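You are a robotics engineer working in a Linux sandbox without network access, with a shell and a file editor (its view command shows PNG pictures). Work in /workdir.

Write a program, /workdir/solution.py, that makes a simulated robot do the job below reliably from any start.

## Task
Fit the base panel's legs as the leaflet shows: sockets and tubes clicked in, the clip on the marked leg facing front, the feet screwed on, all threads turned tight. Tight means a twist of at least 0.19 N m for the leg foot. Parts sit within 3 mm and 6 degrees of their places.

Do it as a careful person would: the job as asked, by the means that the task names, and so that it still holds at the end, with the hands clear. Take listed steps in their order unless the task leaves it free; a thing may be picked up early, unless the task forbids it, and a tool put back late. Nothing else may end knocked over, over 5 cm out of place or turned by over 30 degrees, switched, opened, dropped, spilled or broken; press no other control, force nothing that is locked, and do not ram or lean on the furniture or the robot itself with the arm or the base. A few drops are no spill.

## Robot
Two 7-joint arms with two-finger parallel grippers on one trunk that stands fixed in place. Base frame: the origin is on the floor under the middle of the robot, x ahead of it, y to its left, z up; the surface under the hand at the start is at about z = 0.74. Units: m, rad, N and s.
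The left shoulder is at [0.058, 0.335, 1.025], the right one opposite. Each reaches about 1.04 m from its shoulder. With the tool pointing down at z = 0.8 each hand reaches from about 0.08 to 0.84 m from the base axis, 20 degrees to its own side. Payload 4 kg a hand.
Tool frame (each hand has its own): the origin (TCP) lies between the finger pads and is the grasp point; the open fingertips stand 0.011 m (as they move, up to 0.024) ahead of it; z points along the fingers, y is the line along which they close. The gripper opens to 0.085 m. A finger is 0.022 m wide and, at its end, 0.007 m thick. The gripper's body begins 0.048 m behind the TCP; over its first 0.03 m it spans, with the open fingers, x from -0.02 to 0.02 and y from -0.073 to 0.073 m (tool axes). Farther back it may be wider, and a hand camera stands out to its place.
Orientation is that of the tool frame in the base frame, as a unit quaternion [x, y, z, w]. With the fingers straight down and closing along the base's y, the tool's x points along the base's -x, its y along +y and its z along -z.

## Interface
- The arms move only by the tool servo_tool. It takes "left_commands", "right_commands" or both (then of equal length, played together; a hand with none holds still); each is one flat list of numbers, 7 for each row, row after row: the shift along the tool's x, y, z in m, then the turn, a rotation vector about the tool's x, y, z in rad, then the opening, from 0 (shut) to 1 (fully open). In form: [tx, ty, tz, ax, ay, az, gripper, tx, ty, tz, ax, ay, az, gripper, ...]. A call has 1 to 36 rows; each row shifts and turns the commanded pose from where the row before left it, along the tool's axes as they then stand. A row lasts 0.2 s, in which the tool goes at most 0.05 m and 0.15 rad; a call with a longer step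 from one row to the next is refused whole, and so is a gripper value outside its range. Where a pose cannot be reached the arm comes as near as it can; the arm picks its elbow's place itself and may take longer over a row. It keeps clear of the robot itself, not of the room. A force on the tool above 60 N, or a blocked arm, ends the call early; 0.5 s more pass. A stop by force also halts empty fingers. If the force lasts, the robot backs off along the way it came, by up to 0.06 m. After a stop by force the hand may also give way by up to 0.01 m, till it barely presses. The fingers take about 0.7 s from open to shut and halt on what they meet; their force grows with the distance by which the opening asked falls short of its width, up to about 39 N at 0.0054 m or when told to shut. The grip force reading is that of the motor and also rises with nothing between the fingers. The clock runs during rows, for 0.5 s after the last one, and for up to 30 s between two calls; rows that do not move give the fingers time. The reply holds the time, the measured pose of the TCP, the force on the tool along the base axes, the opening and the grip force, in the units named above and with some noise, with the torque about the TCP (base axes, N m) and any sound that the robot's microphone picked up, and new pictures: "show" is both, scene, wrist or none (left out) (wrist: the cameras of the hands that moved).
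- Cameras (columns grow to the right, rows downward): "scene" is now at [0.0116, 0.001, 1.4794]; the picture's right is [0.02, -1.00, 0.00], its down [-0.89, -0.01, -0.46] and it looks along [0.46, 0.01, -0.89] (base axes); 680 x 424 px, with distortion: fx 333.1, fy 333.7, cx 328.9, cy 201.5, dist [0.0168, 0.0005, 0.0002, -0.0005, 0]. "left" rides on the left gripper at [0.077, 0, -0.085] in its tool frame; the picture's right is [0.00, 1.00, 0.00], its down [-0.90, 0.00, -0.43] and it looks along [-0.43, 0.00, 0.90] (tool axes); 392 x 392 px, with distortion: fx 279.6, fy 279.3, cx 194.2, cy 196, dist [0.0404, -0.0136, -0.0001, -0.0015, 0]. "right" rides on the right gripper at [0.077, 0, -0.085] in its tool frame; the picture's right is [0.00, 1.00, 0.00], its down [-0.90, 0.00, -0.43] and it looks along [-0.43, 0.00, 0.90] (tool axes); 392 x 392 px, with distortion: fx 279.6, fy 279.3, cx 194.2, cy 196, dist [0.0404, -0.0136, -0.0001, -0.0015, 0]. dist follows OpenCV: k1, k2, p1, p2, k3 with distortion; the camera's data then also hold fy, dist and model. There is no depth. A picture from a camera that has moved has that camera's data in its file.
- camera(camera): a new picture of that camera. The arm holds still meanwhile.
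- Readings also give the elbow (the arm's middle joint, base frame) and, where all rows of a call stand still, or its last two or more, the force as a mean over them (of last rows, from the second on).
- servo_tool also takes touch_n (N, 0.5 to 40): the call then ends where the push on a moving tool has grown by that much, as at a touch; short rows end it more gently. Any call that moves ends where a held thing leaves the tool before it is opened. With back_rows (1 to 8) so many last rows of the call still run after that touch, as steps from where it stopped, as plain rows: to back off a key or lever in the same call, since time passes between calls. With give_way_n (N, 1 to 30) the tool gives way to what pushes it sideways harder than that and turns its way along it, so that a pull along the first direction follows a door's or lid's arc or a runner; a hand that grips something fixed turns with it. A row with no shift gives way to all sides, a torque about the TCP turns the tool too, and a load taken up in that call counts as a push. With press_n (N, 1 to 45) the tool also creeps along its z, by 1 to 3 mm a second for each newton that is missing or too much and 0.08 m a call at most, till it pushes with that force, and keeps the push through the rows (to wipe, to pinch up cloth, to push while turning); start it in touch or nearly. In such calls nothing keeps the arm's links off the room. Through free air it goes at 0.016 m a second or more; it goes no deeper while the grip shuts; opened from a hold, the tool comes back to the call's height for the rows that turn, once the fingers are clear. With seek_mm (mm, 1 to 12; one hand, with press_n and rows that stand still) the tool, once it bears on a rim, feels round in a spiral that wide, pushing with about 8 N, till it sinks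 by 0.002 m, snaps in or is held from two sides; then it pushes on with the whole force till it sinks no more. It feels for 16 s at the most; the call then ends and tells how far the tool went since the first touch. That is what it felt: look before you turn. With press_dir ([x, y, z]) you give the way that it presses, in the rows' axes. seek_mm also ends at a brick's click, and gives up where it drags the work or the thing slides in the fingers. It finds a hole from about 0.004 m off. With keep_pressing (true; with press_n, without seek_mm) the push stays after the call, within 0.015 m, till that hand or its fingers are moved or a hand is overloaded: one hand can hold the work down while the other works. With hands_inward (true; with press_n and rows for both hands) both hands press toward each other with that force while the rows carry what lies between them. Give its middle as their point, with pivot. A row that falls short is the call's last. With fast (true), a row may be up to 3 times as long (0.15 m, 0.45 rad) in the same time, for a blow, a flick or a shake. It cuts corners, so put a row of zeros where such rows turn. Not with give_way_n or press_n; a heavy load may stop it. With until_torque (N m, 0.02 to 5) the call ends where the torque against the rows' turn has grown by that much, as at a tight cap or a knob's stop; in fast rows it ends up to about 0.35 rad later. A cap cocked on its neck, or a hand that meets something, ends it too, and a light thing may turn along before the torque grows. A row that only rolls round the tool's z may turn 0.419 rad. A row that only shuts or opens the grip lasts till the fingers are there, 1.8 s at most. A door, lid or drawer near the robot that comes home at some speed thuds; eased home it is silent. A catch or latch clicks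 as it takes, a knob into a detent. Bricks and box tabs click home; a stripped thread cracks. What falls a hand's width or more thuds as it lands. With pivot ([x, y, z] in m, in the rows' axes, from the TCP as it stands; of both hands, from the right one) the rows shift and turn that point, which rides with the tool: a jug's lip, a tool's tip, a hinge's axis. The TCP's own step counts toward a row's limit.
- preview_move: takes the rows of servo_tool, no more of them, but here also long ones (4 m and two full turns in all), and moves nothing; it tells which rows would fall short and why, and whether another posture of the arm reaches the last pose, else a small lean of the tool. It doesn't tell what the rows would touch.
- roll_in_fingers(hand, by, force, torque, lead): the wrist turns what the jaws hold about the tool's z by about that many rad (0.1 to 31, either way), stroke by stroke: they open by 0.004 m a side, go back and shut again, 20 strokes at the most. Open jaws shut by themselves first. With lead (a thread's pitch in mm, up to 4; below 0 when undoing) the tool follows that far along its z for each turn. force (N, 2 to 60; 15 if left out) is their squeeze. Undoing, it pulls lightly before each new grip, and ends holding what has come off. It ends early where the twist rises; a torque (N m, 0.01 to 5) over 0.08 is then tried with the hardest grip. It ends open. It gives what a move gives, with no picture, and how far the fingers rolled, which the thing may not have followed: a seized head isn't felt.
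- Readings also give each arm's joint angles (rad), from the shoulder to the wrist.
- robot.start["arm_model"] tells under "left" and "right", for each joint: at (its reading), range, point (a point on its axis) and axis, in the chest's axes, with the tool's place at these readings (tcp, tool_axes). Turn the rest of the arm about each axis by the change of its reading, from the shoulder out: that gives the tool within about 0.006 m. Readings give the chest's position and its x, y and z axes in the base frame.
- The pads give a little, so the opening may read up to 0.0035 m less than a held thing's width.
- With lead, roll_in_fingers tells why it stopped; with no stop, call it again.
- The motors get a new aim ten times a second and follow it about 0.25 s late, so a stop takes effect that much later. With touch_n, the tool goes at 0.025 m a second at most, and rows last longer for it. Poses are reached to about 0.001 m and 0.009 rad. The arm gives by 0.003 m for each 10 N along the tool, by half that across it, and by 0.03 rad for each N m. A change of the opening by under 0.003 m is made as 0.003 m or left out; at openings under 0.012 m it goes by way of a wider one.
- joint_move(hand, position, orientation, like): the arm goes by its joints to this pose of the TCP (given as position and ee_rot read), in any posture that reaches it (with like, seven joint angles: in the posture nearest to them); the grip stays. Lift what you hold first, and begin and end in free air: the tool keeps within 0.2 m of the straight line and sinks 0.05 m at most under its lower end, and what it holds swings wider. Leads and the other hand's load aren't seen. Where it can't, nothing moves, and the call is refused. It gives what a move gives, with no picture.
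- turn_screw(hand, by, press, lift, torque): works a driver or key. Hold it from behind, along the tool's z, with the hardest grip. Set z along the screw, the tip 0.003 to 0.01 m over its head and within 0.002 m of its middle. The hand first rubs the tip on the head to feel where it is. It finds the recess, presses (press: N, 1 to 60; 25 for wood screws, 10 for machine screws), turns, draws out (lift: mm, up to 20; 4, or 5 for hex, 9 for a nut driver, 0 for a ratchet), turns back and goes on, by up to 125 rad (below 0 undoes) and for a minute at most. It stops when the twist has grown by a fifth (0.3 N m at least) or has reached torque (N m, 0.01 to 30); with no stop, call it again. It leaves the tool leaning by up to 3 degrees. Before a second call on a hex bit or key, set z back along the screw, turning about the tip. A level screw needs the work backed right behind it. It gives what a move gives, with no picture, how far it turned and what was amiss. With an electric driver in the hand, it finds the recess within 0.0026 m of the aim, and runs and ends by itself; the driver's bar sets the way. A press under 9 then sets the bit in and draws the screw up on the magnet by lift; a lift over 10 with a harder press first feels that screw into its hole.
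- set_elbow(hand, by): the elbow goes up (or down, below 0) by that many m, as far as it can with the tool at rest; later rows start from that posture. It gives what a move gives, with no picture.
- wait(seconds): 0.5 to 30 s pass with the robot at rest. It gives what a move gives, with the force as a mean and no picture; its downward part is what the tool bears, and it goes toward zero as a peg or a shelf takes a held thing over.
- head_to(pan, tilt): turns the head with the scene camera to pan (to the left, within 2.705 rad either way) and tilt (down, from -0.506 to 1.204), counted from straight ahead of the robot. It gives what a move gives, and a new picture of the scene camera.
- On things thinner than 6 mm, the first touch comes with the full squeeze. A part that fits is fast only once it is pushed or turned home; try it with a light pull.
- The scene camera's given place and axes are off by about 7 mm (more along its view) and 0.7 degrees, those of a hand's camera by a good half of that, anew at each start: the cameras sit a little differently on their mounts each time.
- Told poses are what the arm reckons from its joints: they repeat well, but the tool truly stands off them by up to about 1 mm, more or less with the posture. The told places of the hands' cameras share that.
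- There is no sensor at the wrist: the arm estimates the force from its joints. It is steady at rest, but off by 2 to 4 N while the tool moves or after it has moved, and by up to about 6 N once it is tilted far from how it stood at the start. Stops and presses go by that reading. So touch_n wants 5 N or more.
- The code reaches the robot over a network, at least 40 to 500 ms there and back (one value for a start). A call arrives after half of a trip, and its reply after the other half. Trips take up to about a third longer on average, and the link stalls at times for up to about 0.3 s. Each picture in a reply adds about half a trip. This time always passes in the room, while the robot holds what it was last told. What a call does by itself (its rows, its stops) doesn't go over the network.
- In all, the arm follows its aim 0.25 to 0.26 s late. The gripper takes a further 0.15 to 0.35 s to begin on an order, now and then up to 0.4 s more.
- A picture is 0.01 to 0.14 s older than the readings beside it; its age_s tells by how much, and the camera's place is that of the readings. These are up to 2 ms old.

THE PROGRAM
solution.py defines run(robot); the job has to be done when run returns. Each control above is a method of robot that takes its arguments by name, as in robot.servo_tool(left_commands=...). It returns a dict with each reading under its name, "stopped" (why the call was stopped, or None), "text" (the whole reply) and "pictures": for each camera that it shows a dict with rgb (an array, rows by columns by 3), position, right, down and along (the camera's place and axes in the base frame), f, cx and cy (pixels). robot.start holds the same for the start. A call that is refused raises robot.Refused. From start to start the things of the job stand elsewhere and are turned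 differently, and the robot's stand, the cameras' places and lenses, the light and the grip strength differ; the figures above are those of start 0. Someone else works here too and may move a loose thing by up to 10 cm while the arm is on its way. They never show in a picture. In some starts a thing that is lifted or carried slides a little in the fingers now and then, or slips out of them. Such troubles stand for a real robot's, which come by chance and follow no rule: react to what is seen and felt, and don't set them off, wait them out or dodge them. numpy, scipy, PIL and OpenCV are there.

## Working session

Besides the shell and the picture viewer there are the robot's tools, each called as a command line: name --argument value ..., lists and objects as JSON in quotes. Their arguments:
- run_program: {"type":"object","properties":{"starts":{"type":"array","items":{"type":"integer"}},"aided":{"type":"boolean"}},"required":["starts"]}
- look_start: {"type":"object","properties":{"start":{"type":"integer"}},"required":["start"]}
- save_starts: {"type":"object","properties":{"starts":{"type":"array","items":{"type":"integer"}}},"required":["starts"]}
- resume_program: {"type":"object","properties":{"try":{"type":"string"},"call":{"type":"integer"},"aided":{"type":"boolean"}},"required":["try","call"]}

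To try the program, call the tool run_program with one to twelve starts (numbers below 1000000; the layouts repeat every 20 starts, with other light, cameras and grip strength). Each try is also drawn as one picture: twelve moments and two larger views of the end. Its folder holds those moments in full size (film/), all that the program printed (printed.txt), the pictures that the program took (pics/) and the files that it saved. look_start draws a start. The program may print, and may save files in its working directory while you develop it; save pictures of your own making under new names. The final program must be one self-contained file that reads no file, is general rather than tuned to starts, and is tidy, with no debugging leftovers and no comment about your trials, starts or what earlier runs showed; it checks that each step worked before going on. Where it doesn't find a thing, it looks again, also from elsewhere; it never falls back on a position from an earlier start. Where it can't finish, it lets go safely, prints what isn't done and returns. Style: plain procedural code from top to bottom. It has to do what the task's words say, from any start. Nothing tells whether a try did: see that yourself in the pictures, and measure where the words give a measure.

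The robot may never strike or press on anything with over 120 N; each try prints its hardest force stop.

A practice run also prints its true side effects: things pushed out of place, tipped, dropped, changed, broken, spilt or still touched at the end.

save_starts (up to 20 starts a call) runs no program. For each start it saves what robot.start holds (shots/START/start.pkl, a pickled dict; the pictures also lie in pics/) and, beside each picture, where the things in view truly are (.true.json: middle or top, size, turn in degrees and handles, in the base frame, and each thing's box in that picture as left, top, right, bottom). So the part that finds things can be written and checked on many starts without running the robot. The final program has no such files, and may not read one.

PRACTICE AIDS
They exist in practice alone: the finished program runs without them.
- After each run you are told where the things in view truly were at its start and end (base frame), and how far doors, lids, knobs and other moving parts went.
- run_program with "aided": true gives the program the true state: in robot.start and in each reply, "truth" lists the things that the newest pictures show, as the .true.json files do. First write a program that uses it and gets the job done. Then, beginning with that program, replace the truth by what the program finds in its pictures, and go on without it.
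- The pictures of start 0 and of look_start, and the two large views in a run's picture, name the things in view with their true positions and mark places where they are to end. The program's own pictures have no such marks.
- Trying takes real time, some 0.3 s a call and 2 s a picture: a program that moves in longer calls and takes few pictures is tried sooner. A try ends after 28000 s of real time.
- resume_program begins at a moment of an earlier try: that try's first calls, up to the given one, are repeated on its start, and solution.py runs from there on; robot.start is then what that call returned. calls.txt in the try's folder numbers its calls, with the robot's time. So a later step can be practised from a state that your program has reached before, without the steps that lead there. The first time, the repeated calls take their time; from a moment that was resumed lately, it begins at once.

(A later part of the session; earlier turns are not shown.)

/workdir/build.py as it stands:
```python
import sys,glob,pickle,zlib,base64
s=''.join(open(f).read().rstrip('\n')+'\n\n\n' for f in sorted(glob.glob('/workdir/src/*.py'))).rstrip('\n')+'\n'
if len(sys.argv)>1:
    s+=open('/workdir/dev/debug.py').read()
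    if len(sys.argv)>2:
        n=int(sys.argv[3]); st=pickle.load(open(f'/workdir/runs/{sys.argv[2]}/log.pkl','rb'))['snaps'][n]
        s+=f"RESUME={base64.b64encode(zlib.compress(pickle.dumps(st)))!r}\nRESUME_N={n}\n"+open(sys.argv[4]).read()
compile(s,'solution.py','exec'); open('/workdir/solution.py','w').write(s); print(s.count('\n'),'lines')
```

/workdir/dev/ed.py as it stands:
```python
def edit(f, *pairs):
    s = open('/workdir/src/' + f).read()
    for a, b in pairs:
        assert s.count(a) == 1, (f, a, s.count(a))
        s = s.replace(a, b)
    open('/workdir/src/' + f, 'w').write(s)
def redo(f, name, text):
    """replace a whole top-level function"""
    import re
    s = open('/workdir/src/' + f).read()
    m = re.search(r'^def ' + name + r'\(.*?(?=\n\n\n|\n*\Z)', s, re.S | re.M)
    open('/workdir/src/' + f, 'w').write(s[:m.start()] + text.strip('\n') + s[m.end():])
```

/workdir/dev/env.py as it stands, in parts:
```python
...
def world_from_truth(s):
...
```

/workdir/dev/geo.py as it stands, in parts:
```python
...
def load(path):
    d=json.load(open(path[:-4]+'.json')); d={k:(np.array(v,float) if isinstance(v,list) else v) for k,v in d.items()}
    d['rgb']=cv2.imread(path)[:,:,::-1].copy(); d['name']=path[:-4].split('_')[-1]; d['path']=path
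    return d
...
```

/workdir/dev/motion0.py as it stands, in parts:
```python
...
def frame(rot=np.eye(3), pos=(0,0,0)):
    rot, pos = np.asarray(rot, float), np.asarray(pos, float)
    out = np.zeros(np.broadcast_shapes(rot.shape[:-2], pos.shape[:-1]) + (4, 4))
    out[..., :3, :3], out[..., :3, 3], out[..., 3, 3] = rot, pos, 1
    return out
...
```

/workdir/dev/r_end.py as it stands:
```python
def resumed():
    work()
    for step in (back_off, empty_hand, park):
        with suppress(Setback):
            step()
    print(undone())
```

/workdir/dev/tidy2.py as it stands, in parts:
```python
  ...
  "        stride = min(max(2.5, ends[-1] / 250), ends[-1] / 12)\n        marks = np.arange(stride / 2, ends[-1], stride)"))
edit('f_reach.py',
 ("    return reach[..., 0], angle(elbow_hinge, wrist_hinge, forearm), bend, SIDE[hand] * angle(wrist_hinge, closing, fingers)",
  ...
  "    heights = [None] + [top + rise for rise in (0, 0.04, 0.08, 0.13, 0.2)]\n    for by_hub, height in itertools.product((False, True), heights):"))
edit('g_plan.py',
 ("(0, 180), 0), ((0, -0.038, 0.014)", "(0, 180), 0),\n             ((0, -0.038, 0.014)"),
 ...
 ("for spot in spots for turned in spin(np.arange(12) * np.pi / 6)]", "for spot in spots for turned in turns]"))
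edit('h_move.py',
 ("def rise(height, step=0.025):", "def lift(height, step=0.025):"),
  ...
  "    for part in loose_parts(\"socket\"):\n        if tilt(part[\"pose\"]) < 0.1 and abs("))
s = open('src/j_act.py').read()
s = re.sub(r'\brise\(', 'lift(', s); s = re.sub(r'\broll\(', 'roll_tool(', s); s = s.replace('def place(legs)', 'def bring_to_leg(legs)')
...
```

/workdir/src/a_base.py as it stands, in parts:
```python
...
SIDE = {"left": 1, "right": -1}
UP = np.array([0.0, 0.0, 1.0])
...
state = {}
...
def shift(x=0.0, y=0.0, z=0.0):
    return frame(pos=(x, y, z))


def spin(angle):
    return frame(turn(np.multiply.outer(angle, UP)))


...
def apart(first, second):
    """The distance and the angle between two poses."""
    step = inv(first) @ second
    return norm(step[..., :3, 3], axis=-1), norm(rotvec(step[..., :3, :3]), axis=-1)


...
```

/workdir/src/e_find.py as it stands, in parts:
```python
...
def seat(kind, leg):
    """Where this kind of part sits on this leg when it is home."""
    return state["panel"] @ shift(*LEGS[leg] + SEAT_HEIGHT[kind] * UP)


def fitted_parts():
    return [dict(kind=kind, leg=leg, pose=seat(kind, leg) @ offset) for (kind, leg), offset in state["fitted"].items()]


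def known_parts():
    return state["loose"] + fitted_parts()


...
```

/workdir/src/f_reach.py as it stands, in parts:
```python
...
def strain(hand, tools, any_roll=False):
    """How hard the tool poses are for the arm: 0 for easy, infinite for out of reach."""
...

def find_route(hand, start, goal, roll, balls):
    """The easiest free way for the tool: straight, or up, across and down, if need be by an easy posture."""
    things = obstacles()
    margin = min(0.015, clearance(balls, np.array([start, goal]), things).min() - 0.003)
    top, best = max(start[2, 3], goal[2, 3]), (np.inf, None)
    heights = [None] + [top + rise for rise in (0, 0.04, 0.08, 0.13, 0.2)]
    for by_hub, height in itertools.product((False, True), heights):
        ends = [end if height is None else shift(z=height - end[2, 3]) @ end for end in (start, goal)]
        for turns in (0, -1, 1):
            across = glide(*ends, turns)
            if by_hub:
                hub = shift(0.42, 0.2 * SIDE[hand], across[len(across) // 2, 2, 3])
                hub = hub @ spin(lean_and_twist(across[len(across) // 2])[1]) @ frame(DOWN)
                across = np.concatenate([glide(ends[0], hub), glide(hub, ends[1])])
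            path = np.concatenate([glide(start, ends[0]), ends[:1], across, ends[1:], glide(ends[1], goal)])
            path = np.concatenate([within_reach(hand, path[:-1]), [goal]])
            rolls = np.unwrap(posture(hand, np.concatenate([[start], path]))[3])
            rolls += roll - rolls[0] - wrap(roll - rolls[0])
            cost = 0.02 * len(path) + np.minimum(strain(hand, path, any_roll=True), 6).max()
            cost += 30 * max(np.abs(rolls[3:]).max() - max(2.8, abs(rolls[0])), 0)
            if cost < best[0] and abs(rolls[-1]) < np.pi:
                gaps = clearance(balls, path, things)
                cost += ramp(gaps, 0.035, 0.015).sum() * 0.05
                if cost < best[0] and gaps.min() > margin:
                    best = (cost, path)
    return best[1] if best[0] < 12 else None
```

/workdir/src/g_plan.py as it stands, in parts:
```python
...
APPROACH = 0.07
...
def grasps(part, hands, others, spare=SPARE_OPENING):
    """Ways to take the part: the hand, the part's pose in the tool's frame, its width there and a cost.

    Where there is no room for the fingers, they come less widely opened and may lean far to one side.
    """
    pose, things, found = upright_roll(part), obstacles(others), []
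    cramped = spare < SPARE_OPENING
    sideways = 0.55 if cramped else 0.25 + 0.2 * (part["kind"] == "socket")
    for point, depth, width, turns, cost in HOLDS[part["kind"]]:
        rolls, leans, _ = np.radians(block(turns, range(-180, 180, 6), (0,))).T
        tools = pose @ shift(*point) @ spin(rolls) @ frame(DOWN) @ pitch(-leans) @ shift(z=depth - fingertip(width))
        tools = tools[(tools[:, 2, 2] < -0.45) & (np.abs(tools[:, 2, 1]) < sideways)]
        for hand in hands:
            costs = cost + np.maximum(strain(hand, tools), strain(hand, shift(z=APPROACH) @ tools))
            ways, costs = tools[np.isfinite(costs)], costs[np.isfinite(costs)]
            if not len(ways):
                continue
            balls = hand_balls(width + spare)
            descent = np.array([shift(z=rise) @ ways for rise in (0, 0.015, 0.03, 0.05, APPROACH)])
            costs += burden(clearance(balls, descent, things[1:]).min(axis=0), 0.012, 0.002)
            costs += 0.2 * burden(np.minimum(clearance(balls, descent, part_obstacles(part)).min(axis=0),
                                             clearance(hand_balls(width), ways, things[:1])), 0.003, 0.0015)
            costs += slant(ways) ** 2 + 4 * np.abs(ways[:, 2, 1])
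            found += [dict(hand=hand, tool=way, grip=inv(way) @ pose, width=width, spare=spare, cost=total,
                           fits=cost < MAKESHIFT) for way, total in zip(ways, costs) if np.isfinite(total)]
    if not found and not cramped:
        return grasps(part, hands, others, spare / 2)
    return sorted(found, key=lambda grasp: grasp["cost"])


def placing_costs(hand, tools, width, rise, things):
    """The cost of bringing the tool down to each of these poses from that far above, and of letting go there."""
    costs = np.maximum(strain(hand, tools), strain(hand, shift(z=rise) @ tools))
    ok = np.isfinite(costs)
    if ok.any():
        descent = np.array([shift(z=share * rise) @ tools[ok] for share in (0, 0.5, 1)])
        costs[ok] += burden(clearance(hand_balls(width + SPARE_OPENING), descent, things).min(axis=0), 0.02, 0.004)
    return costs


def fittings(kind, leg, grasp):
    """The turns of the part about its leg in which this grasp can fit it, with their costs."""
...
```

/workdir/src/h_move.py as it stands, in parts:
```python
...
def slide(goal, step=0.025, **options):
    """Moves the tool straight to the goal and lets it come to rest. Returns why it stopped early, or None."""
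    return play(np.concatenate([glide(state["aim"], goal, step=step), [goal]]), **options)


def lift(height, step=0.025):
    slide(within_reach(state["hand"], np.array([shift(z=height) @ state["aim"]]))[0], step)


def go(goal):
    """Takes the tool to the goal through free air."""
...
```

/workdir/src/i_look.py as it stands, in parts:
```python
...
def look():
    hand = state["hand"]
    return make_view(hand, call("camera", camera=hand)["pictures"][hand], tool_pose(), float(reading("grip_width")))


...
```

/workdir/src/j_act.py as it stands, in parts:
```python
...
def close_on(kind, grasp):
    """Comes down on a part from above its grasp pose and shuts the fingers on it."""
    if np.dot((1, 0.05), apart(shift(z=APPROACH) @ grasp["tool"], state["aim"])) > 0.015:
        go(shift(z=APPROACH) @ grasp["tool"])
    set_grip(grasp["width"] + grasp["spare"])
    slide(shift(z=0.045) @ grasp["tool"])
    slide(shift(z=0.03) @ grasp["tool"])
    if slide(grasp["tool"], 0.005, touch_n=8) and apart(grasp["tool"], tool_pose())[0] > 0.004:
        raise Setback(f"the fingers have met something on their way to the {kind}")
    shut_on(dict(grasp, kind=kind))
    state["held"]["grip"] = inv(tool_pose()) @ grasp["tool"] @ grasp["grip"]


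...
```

```bash
cd /workdir && cp -r src src_bak6 && cd dev && python - <<'EOF'
from ed import *
edit('f_reach.py', ('def find_route(', '''def backed(tools, distance):
    """The tool poses taken back by this distance: straight up, or along the fingers from under a fitted foot."""
    way = UP
    for part in fitted_parts():
        offset = tools[..., :3, 3] - part["pose"][:3, 3]
        under = (part["kind"] == "foot") & (norm(offset[..., :2], axis=-1) < 0.05) & (offset[..., 2] < 0)
        way = np.where(under[..., None], -tools[..., :3, 2], way)
    return frame(pos=distance * way) @ tools


def find_route('''))
edit('g_plan.py', ('strain(hand, shift(z=APPROACH) @ tools))', 'strain(hand, backed(tools, APPROACH)))'),
 ('[shift(z=rise) @ ways for rise in', '[backed(ways, rise) for rise in'),
 ('strain(hand, shift(z=rise) @ tools))', 'strain(hand, backed(tools, rise)))'),
 ('[shift(z=share * rise) @ tools[ok] for', '[backed(tools[ok], share * rise) for'))
edit('h_move.py', ('np.array([shift(z=height) @ state["aim"]])', 'np.array([backed(state["aim"], height)])'))
edit('j_act.py', ('''apart(shift(z=APPROACH) @ grasp["tool"], state["aim"])) > 0.015:
        go(shift(z=APPROACH) @ grasp["tool"])''', '''apart(backed(grasp["tool"], APPROACH), state["aim"])) > 0.015:
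        go(backed(grasp["tool"], APPROACH))'''),
 ('slide(shift(z=0.045) @ grasp["tool"])', 'slide(backed(grasp["tool"], 0.045))'),
 ('slide(shift(z=0.03) @ grasp["tool"])', 'slide(backed(grasp["tool"], 0.03))'),
 ('''    go(shift(z=APPROACH) @ grasp["tool"])
    views.append''', '''    go(backed(grasp["tool"], APPROACH))
    views.append'''),
 ('''    go(shift(z=APPROACH) @ grasp["tool"])
    view = look()''', '''    go(backed(grasp["tool"], APPROACH))
    view = look()'''))
EOF
cat > t_clip.py <<'EOF'
from env import *
for s in range(20):
    out=[]
    for leg in (2,3):
      for feet in (1,):
        for yaw in (-25,-8,8,25,90,180):
            world_from_truth(s); state['loose']=[]; state['marked']=leg
            for k in ('socket','tube')+('foot',)*feet:
                for l in range(4): state['fitted'][k,l]=np.eye(4)
            state['fitted']['clip',leg]=spin(np.radians(yaw)); kind='clip'
            part = dict(kind=kind, pose=seat(kind, leg) @ state["fitted"][kind, leg])
            others = [other for other in known_parts() if (other["kind"], other.get("leg")) != (kind, leg)]
            o=grasps(part,SIDE,others)
            c=[(g['cost']+min(fittings(kind, leg, g)[1].min(), 8),g) for g in o]
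            if c:
                t,g=min(c,key=lambda p:p[0]); out.append(f"{len(o)}{g['hand'][0]}{t:.1f}")
            else: out.append('NONE')
      out.append('|')
    print(s,state['panel'][:2,3].round(2),' '.join(out))
EOF
OPENBLAS_NUM_THREADS=1 python t_clip.py; grep -n "def marked_leg" -A22 ../src/*.py | cut -c1-150
```

```text
0 [0.38 0.07] 17l2.9 10l2.7 7l2.7 24l2.7 10l11.6 12l8.7 | 25r2.7 8r2.7 13r2.7 19r3.0 13r11.6 13r2.9 |
1 [0.46 0.07] 30l2.3 17l2.3 23l2.7 33l2.7 23r6.0 21l2.3 | 38r3.0 25r2.5 25r2.3 37r2.3 21l5.6 20r2.3 |
2 [0.43 0.04] 28l2.3 17l2.3 18l2.7 30l2.7 13r6.3 15l2.3 | 34r2.7 12r2.7 16r2.7 24r2.7 18l6.1 20r3.0 |
3 [ 0.36 -0.09] 17l3.3 6l2.8 8l2.8 16l2.8 10l11.6 11l8.7 | 21r2.7 5r2.7 12r2.7 16r3.3 13r11.6 16r2.9 |
4 [ 0.39 -0.12] 27l3.4 14l3.2 9l3.3 25l3.4 10l11.7 14r8.6 | 24r2.7 11r2.7 11r2.3 20r2.3 15r11.6 10r2.3 |
5 [0.45 0.04] 26l2.5 16l2.5 18l2.7 33l2.7 19r6.2 22l2.5 | 32r2.7 20r2.5 20r2.3 30r2.3 20l5.6 20r2.3 |
6 [0.47 0.04] 30l2.3 17l2.3 29l2.7 36l2.7 22r5.9 22l2.3 | 41r2.8 25r2.4 24r2.3 34r2.3 24r5.6 21r2.3 |
7 [0.49 0.04] 35l2.3 24l2.3 30l2.4 39l2.7 24l5.6 25l2.3 | 42r2.8 30r2.4 28r2.3 38r2.3 28l5.2 26r2.3 |
8 [0.5  0.06] 32r2.5 35r2.3 41r2.3 54r2.3 44l5.6 30l6.0 | 45l2.7 25l2.7 26l2.7 23l2.7 19l2.7 17l8.7 |
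9 [0.36 0.03] 16l3.7 12l2.7 3l2.7 18l2.7 14l11.6 16l3.1 | 19r2.7 6r2.7 4r2.7 16r3.1 5r11.6 8r8.7 |
10 [0.39 0.02] 20l3.0 13l2.7 9l2.7 25l2.7 11l11.6 15l3.4 | 28r2.7 6r2.7 9r2.7 17r2.9 5r11.6 8r8.7 |
11 [ 0.4  -0.01] 19l2.8 13l2.7 10l2.7 30l2.7 9l11.6 14l8.7 | 25r2.7 8r2.7 11r2.4 23r2.4 15l6.6 13r2.4 |
12 [0.35 0.08] 11l5.4 9l2.7 3l2.7 20l2.7 12l11.6 13l6.5 | 16r2.7 6r2.7 6r2.7 11r4.5 9r11.6 10r8.7 |
13 [0.43 0.03] 27l2.3 16l2.3 20l2.7 30l2.7 13r6.3 17l2.3 | 32r2.7 15r2.7 15r2.7 22r2.6 17l6.0 17r2.6 |
14 [ 0.41 -0.08] 27l2.5 15l2.5 10l2.7 33l2.7 13l6.2 15l2.5 | 24r2.7 10r2.7 11r2.7 18r2.7 14r11.6 15r3.0 |
15 [ 0.45 -0.01] 27r2.7 21r2.7 33r2.7 40r2.7 35l5.6 24l8.7 | 46l2.5 41l2.3 39l2.3 41l2.3 25r2.7 30r6.0 |
16 [ 0.42 -0.01] 30l2.3 17l2.3 21l2.6 30l2.7 12l6.1 16l2.3 | 34r2.7 12r2.7 11r2.7 18r2.7 11l6.3 17r3.6 |
17 [0.49 0.04] 37l2.3 27l2.3 31l2.4 39l2.7 28l5.6 27l2.3 | 42l2.8 32r2.5 27r2.3 36r2.3 27l4.7 25r2.3 |
18 [ 0.46 -0.  ] 32l2.3 22l2.3 26l2.4 32l2.7 18l5.6 21l2.3 | 32r2.7 23r2.7 16r2.4 27r2.4 20r5.8 19r2.4 |
19 [0.4  0.08] 16l2.7 7l2.7 12l2.7 25l2.7 15l11.6 14l8.7 | 28r2.7 16r2.5 20r2.3 29r2.3 20l5.9 15r2.3 |
../src/d_panel.py:53:def marked_leg(views):
../src/d_panel.py-54-    """The leg beside the green dot, or None."""
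../src/d_panel.py-55-    for view in views:
../src/d_panel.py-56-        green = (view["green"] > 1.3 * view["red"]) & (view["green"] > 1.2 * view["blue"]) & (view["green"] > 0.4)
../src/d_panel.py-57-        for middle, area in sorted(blobs(green & ~view["hidden"]), key=lambda blob: -blob[1]):
../src/d_panel.py-58-            dot = apply(inv(state["panel"]), [unproject(view, middle, state["panel"][2, 3])])[0]
../src/d_panel.py-59-            if area > 8 and (np.abs(dot[:2]) < PANEL_HALF).all():
../src/d_panel.py-60-                return int(np.argmin(norm(np.array(LEGS) - dot, axis=1)))
../src/d_panel.py-61-    return None
../src/d_panel.py-62-
../src/d_panel.py-63-
```

```bash
cd /workdir && python - <<'EOF'
import pickle
D=pickle.load(open('/workdir/runs/049_start132/log.pkl','rb')); print(sorted(D['snaps'])[-14:]); print(D['snaps'][656]['pending'],D['snaps'][656]['hand'])
EOF
python build.py d 049_start132 656 dev/r_end.py
```

```text
[602, 604, 611, 652, 653, 656, 657, 658, 659, 660, 661, 662, 663, 664]
('clip', 2) None
2153 lines
```

resume_program --try "049_start132" --call 656 --aided true

```text
start 132: the program ran to its end; ended at 1738 s after 20 calls; force stops 0; side effects: none; picture: runs/050_start132/film.png
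truly, at the start (base frame, m): unit base panel middle [0.349, 0.085, 0.749], turned -91.0 degrees; leg clip middle [0.461, 0.506, 0.751], turned -108.0 degrees; leg socket middle [0.28, 0.406, 0.761], turned -89.0 degrees; leg tube middle [0.494, 0.325, 0.756], turned -12.0 degrees; leg foot middle [0.612, -0.205, 0.764], turned -48.0 degrees; leg socket middle [0.281, 0.321, 0.761], turned -89.0 degrees; leg tube middle [0.47, -0.216, 0.756], turned 101.0 degrees; leg foot middle [0.292, -0.368, 0.764], turned 144.0 degrees; leg socket middle [0.365, 0.407, 0.761], turned -89.0 degrees; leg tube middle [0.482, 0.413, 0.756], turned -147.0 degrees; leg foot middle [0.392, -0.386, 0.764], turned 159.0 degrees; leg socket middle [0.366, 0.322, 0.761], turned -89.0 degrees; leg tube middle [0.531, -0.355, 0.756], turned 145.0 degrees; leg foot middle [0.372, -0.248, 0.767], turned -90.0 degrees; leaflet middle [0.738, 0.153, 0.873], turned -108.0 degrees; socket board middle [0.323, 0.364, 0.746], turned -89.0 degrees
truly, at the end (base frame, m): unit base panel middle [0.341, 0.08, 0.749], turned -88.0 degrees; leg clip middle [0.237, 0.211, 0.797], turned -89.0 degrees; leg socket middle [0.256, -0.059, 0.767], turned 92.0 degrees; leg tube middle [0.246, 0.211, 0.813], turned 56.0 degrees; leg foot middle [0.436, -0.052, 0.865], turned -139.0 degrees; leg socket middle [0.246, 0.211, 0.767], turned -88.0 degrees; leg tube middle [0.256, -0.059, 0.813], turned -43.0 degrees; leg foot middle [0.426, 0.218, 0.865], turned 54.0 degrees; leg socket middle [0.426, 0.218, 0.767], turned -88.0 degrees; leg tube middle [0.426, 0.218, 0.813], turned 5.0 degrees; leg foot middle [0.246, 0.211, 0.865], turned 108.0 degrees; leg socket middle [0.436, -0.052, 0.767], turned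 -88.0 degrees; leg tube middle [0.436, -0.052, 0.813], turned 23.0 degrees; leg foot middle [0.256, -0.059, 0.865], turned -87.0 degrees; socket board middle [0.323, 0.364, 0.746], turned -89.0 degrees
[]
fitted 13 t 1738.3 calls 676
```

```bash
cd /workdir && cut -c1-260 runs/050_start132/trace.txt; ls runs/050_start132/pics | tail -12; cat dev/mont.py mont.py | head -30
```

```text
 656 1681.2 make_fast
 656 1681.2 grip_standing
 659 1688.3 panel d [0.  0.9] -0.1 err [0.2 0.1] -0.0
 659 1688.3 seat 2 [-0.  0.] [0.2466 0.212  0.7862]
 659 1688.3 standing clip 2 left z 0.5 yaw 7.4 true z 0.797 yaw 7.0
 663 1694.0    close_on/slide {'touch_n': 8} p [0.2382 0.204  0.8077] F [-0.6  2.2 -2.6] M [0.14 0.12 0.14] w 0.0752 j7 -0.202 []
 664 1695.8 grip slant 42 lean 42 w 0.0604 f 49.2 [ 0.0191 -0.499   0.3355]
 665 1697.5    make_fast/turn_clip {'touch_n': 7} p [0.2371 0.2048 0.8081] F [0.1 1.1 2.2] M [0.03 0.15 0.07] w 0.0604 j7 -0.195 []
 669 1708.1 panel d [-0.3 -1. ] 0.1 err [-0.  -0.9] 0.1
 669 1708.1 standing clip 2 left z 2.3 yaw -1.4 true z 0.797 yaw -1.0
 672 1726.8 go calls 1 q [-1.232 -0.354 -0.881  2.377 -0.478  1.105 -0.974] model [ 0.29  0.03  0.9  -1.91]
 673 1726.8 panel d [0.2 0. ] 0.0 err [ 0.2 -0.8] 0.1
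 673 1726.8 standing clip 2 left z -0.1 yaw -1.4 true z 0.797 yaw -1.0
 673 1726.8 back_off
 676 1738.3 end [('clip', 2), ('foot', 0), ('foot', 1), ('foot', 2), ('foot', 3), ('socket', 0), ('socket', 1), ('socket', 2), ('socket', 3), ('tube', 0), ('tube', 1), ('tube', 2), ('tube', 3)] cpu 3
718_scene.json
718_scene.png
721_left.json
721_left.png
731_left.json
731_left.png
735_left.json
735_left.png
import sys, cv2, numpy as np, glob, os
def mont(ims,out,cols=3,scale=1.0,labels=None):
    h=max(i.shape[0] for i in ims); w=max(i.shape[1] for i in ims)
    t=[]
    for k,i in enumerate(ims):
        c=np.zeros((h,w,3),np.uint8); c[:i.shape[0],:i.shape[1]]=i if i.ndim==3 else i[...,None]
        c=cv2.resize(c,None,fx=scale,fy=scale,interpolation=cv2.INTER_CUBIC if scale>1 else cv2.INTER_AREA)
        if labels: cv2.putText(c,labels[k],(3,14),0,0.5,(0,0,255),1)
        t.append(c)
    while len(t)%cols:t.append(np.zeros_like(t[0]))
    cv2.imwrite(out,np.vstack([np.hstack(t[i:i+cols]) for i in range(0,len(t),cols)]))
if __name__=='__main__':
    out,cols,scale,rot=sys.argv[1],int(sys.argv[2]),float(sys.argv[3]),int(sys.argv[4])
    fs=sys.argv[5:]
    ims=[cv2.imread(f) for f in fs]
    if rot: ims=[i[::-1,::-1].copy() for i in ims]
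    mont(ims,out,cols,scale,[os.path.basename(f)[:-4] for f in fs])
import pickle, cv2, numpy as np
ims=[]
for s in range(20):
    d=pickle.load(open(f'shots/{s}/start.pkl','rb'))
    im=d['pictures']['scene']['rgb'][:, :, ::-1].copy()
    im=im[0:310,60:620].copy()
    cv2.putText(im,str(s),(5,25),0,0.9,(0,0,255),2)
    ims.append(im)
for k in range(0,20,6):
    g=ims[k:k+6]
    while len(g)<6:g.append(np.zeros_like(ims[0]))
    m=np.vstack([np.hstack(g[i:i+2]) for i in (0,2,4)])
    m=cv2.resize(m,None,fx=1.4,fy=1.4,interpolation=cv2.INTER_CUBIC)
```

```bash
cd /workdir && python dev/mont.py v/m050.png 3 1.2 0 runs/050_start132/pics/7{21,31,35}_left.png
```

```text
(no output)
```

View /workdir/v/m050.png

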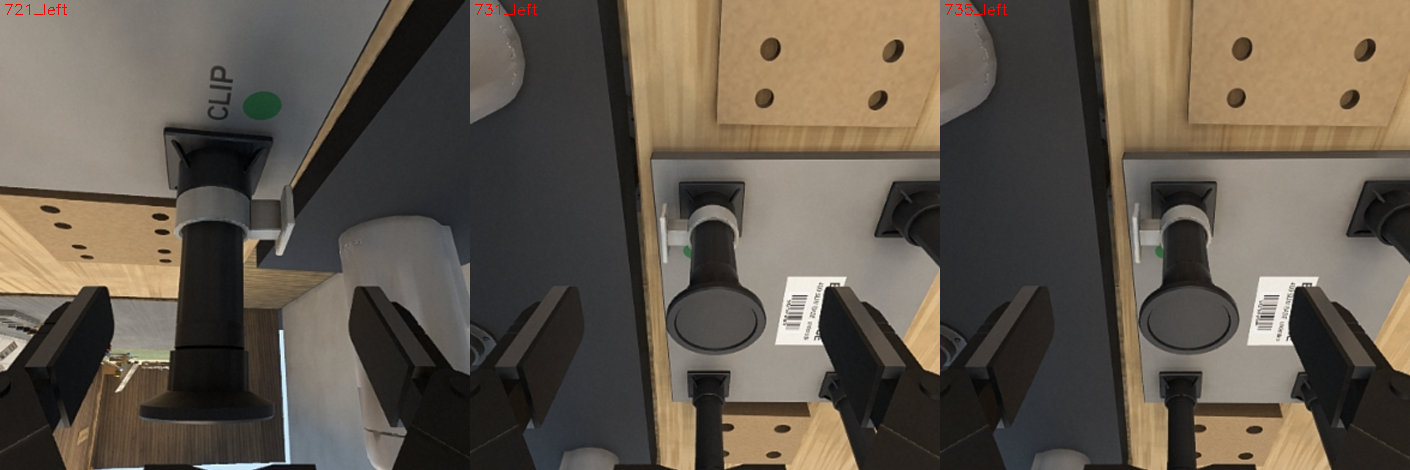

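```bash
cd /workdir && for d in runs/049_*; do echo "== $d $(tail -1 $d/printed.txt)"; grep '!!' $d/trace.txt | awk '{k=$1; if(k!=l) print; l=k}' | cut -c1-130 | head -9; done
```

```text
== runs/049_start124 fitted 13 t 1516.1 calls 583
 147  330.3 !! close_on the fingers have missed the tube
 314  692.2 !! make_fast the clip is not home
== runs/049_start125 fitted 13 t 1356.5 calls 518
 447 1127.5 !! fit_next no foot is in sight and in reach
== runs/049_start126 fitted 13 t 1396.2 calls 505
== runs/049_start127 fitted 13 t 1426.6 calls 511
== runs/049_start128 fitted 13 t 1470.8 calls 548
 287  663.9 !! make_fast the clip is not home
== runs/049_start129 fitted 13 t 1464.0 calls 567
 315  663.2 !! make_fast the clip is not home
== runs/049_start130 fitted 13 t 2259.2 calls 876
  67  135.4 !! play the socket has slipped out of the fingers
 161  341.7 !! locate the tube is not where it was
 250  582.5 !! play the tube has slipped out of the fingers
 305  744.5 !! play the tube has slipped out of the fingers
 562 1358.7 !! make_fast the clip is not home
== runs/049_start131 fitted 13 t 1420.4 calls 523
== runs/049_start132 fitted 13 t 1681.1 calls 664
 308  653.5 !! fit_next no tube is in sight and in reach
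 353  767.6 !! fit_next no clip is in sight and in reach
 388  871.4 !! make_fast the clip is not home
 656 1681.1 !! grip_standing the clip can't be gripped on its leg
 657 1681.1 !! grip_standing the clip can't be gripped on its leg
 658 1681.1 !! grip_standing the clip can't be gripped on its leg
 659 1681.1 !! grip_standing the clip can't be gripped on its leg
 660 1681.1 !! grip_standing the clip can't be gripped on its leg
 661 1681.1 !! grip_standing the clip can't be gripped on its leg
== runs/049_start133 fitted 13 t 1544.9 calls 588
 481 1231.0 !! fit_next no foot is in sight and in reach
== runs/049_start134 fitted 13 t 2054.8 calls 754
  46  106.2 !! play the socket has slipped out of the fingers
 124  304.3 !! play the socket has slipped out of the fingers
 149  393.8 !! play the socket has slipped out of the fingers
 362  940.5 !! look_at the hand has no room there
 452 1154.4 !! make_fast the clip is not home
 652 1776.1 !! fit_next no foot is in sight and in reach
== runs/049_start137 fitted 13 t 1569.3 calls 563
  48  118.3 !! play the socket has slipped out of the fingers
 178  406.7 !! take the tube can't be gripped where it is
```

```bash
cd /workdir && python build.py && python dev/lint.py; md5sum solution.py; cp solution.py dev/solution_051.py
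```

```text
2038 lines
[]
unused ['run']
f0a8cc232e765d5f61b7318f0a3d19d5  solution.py
```

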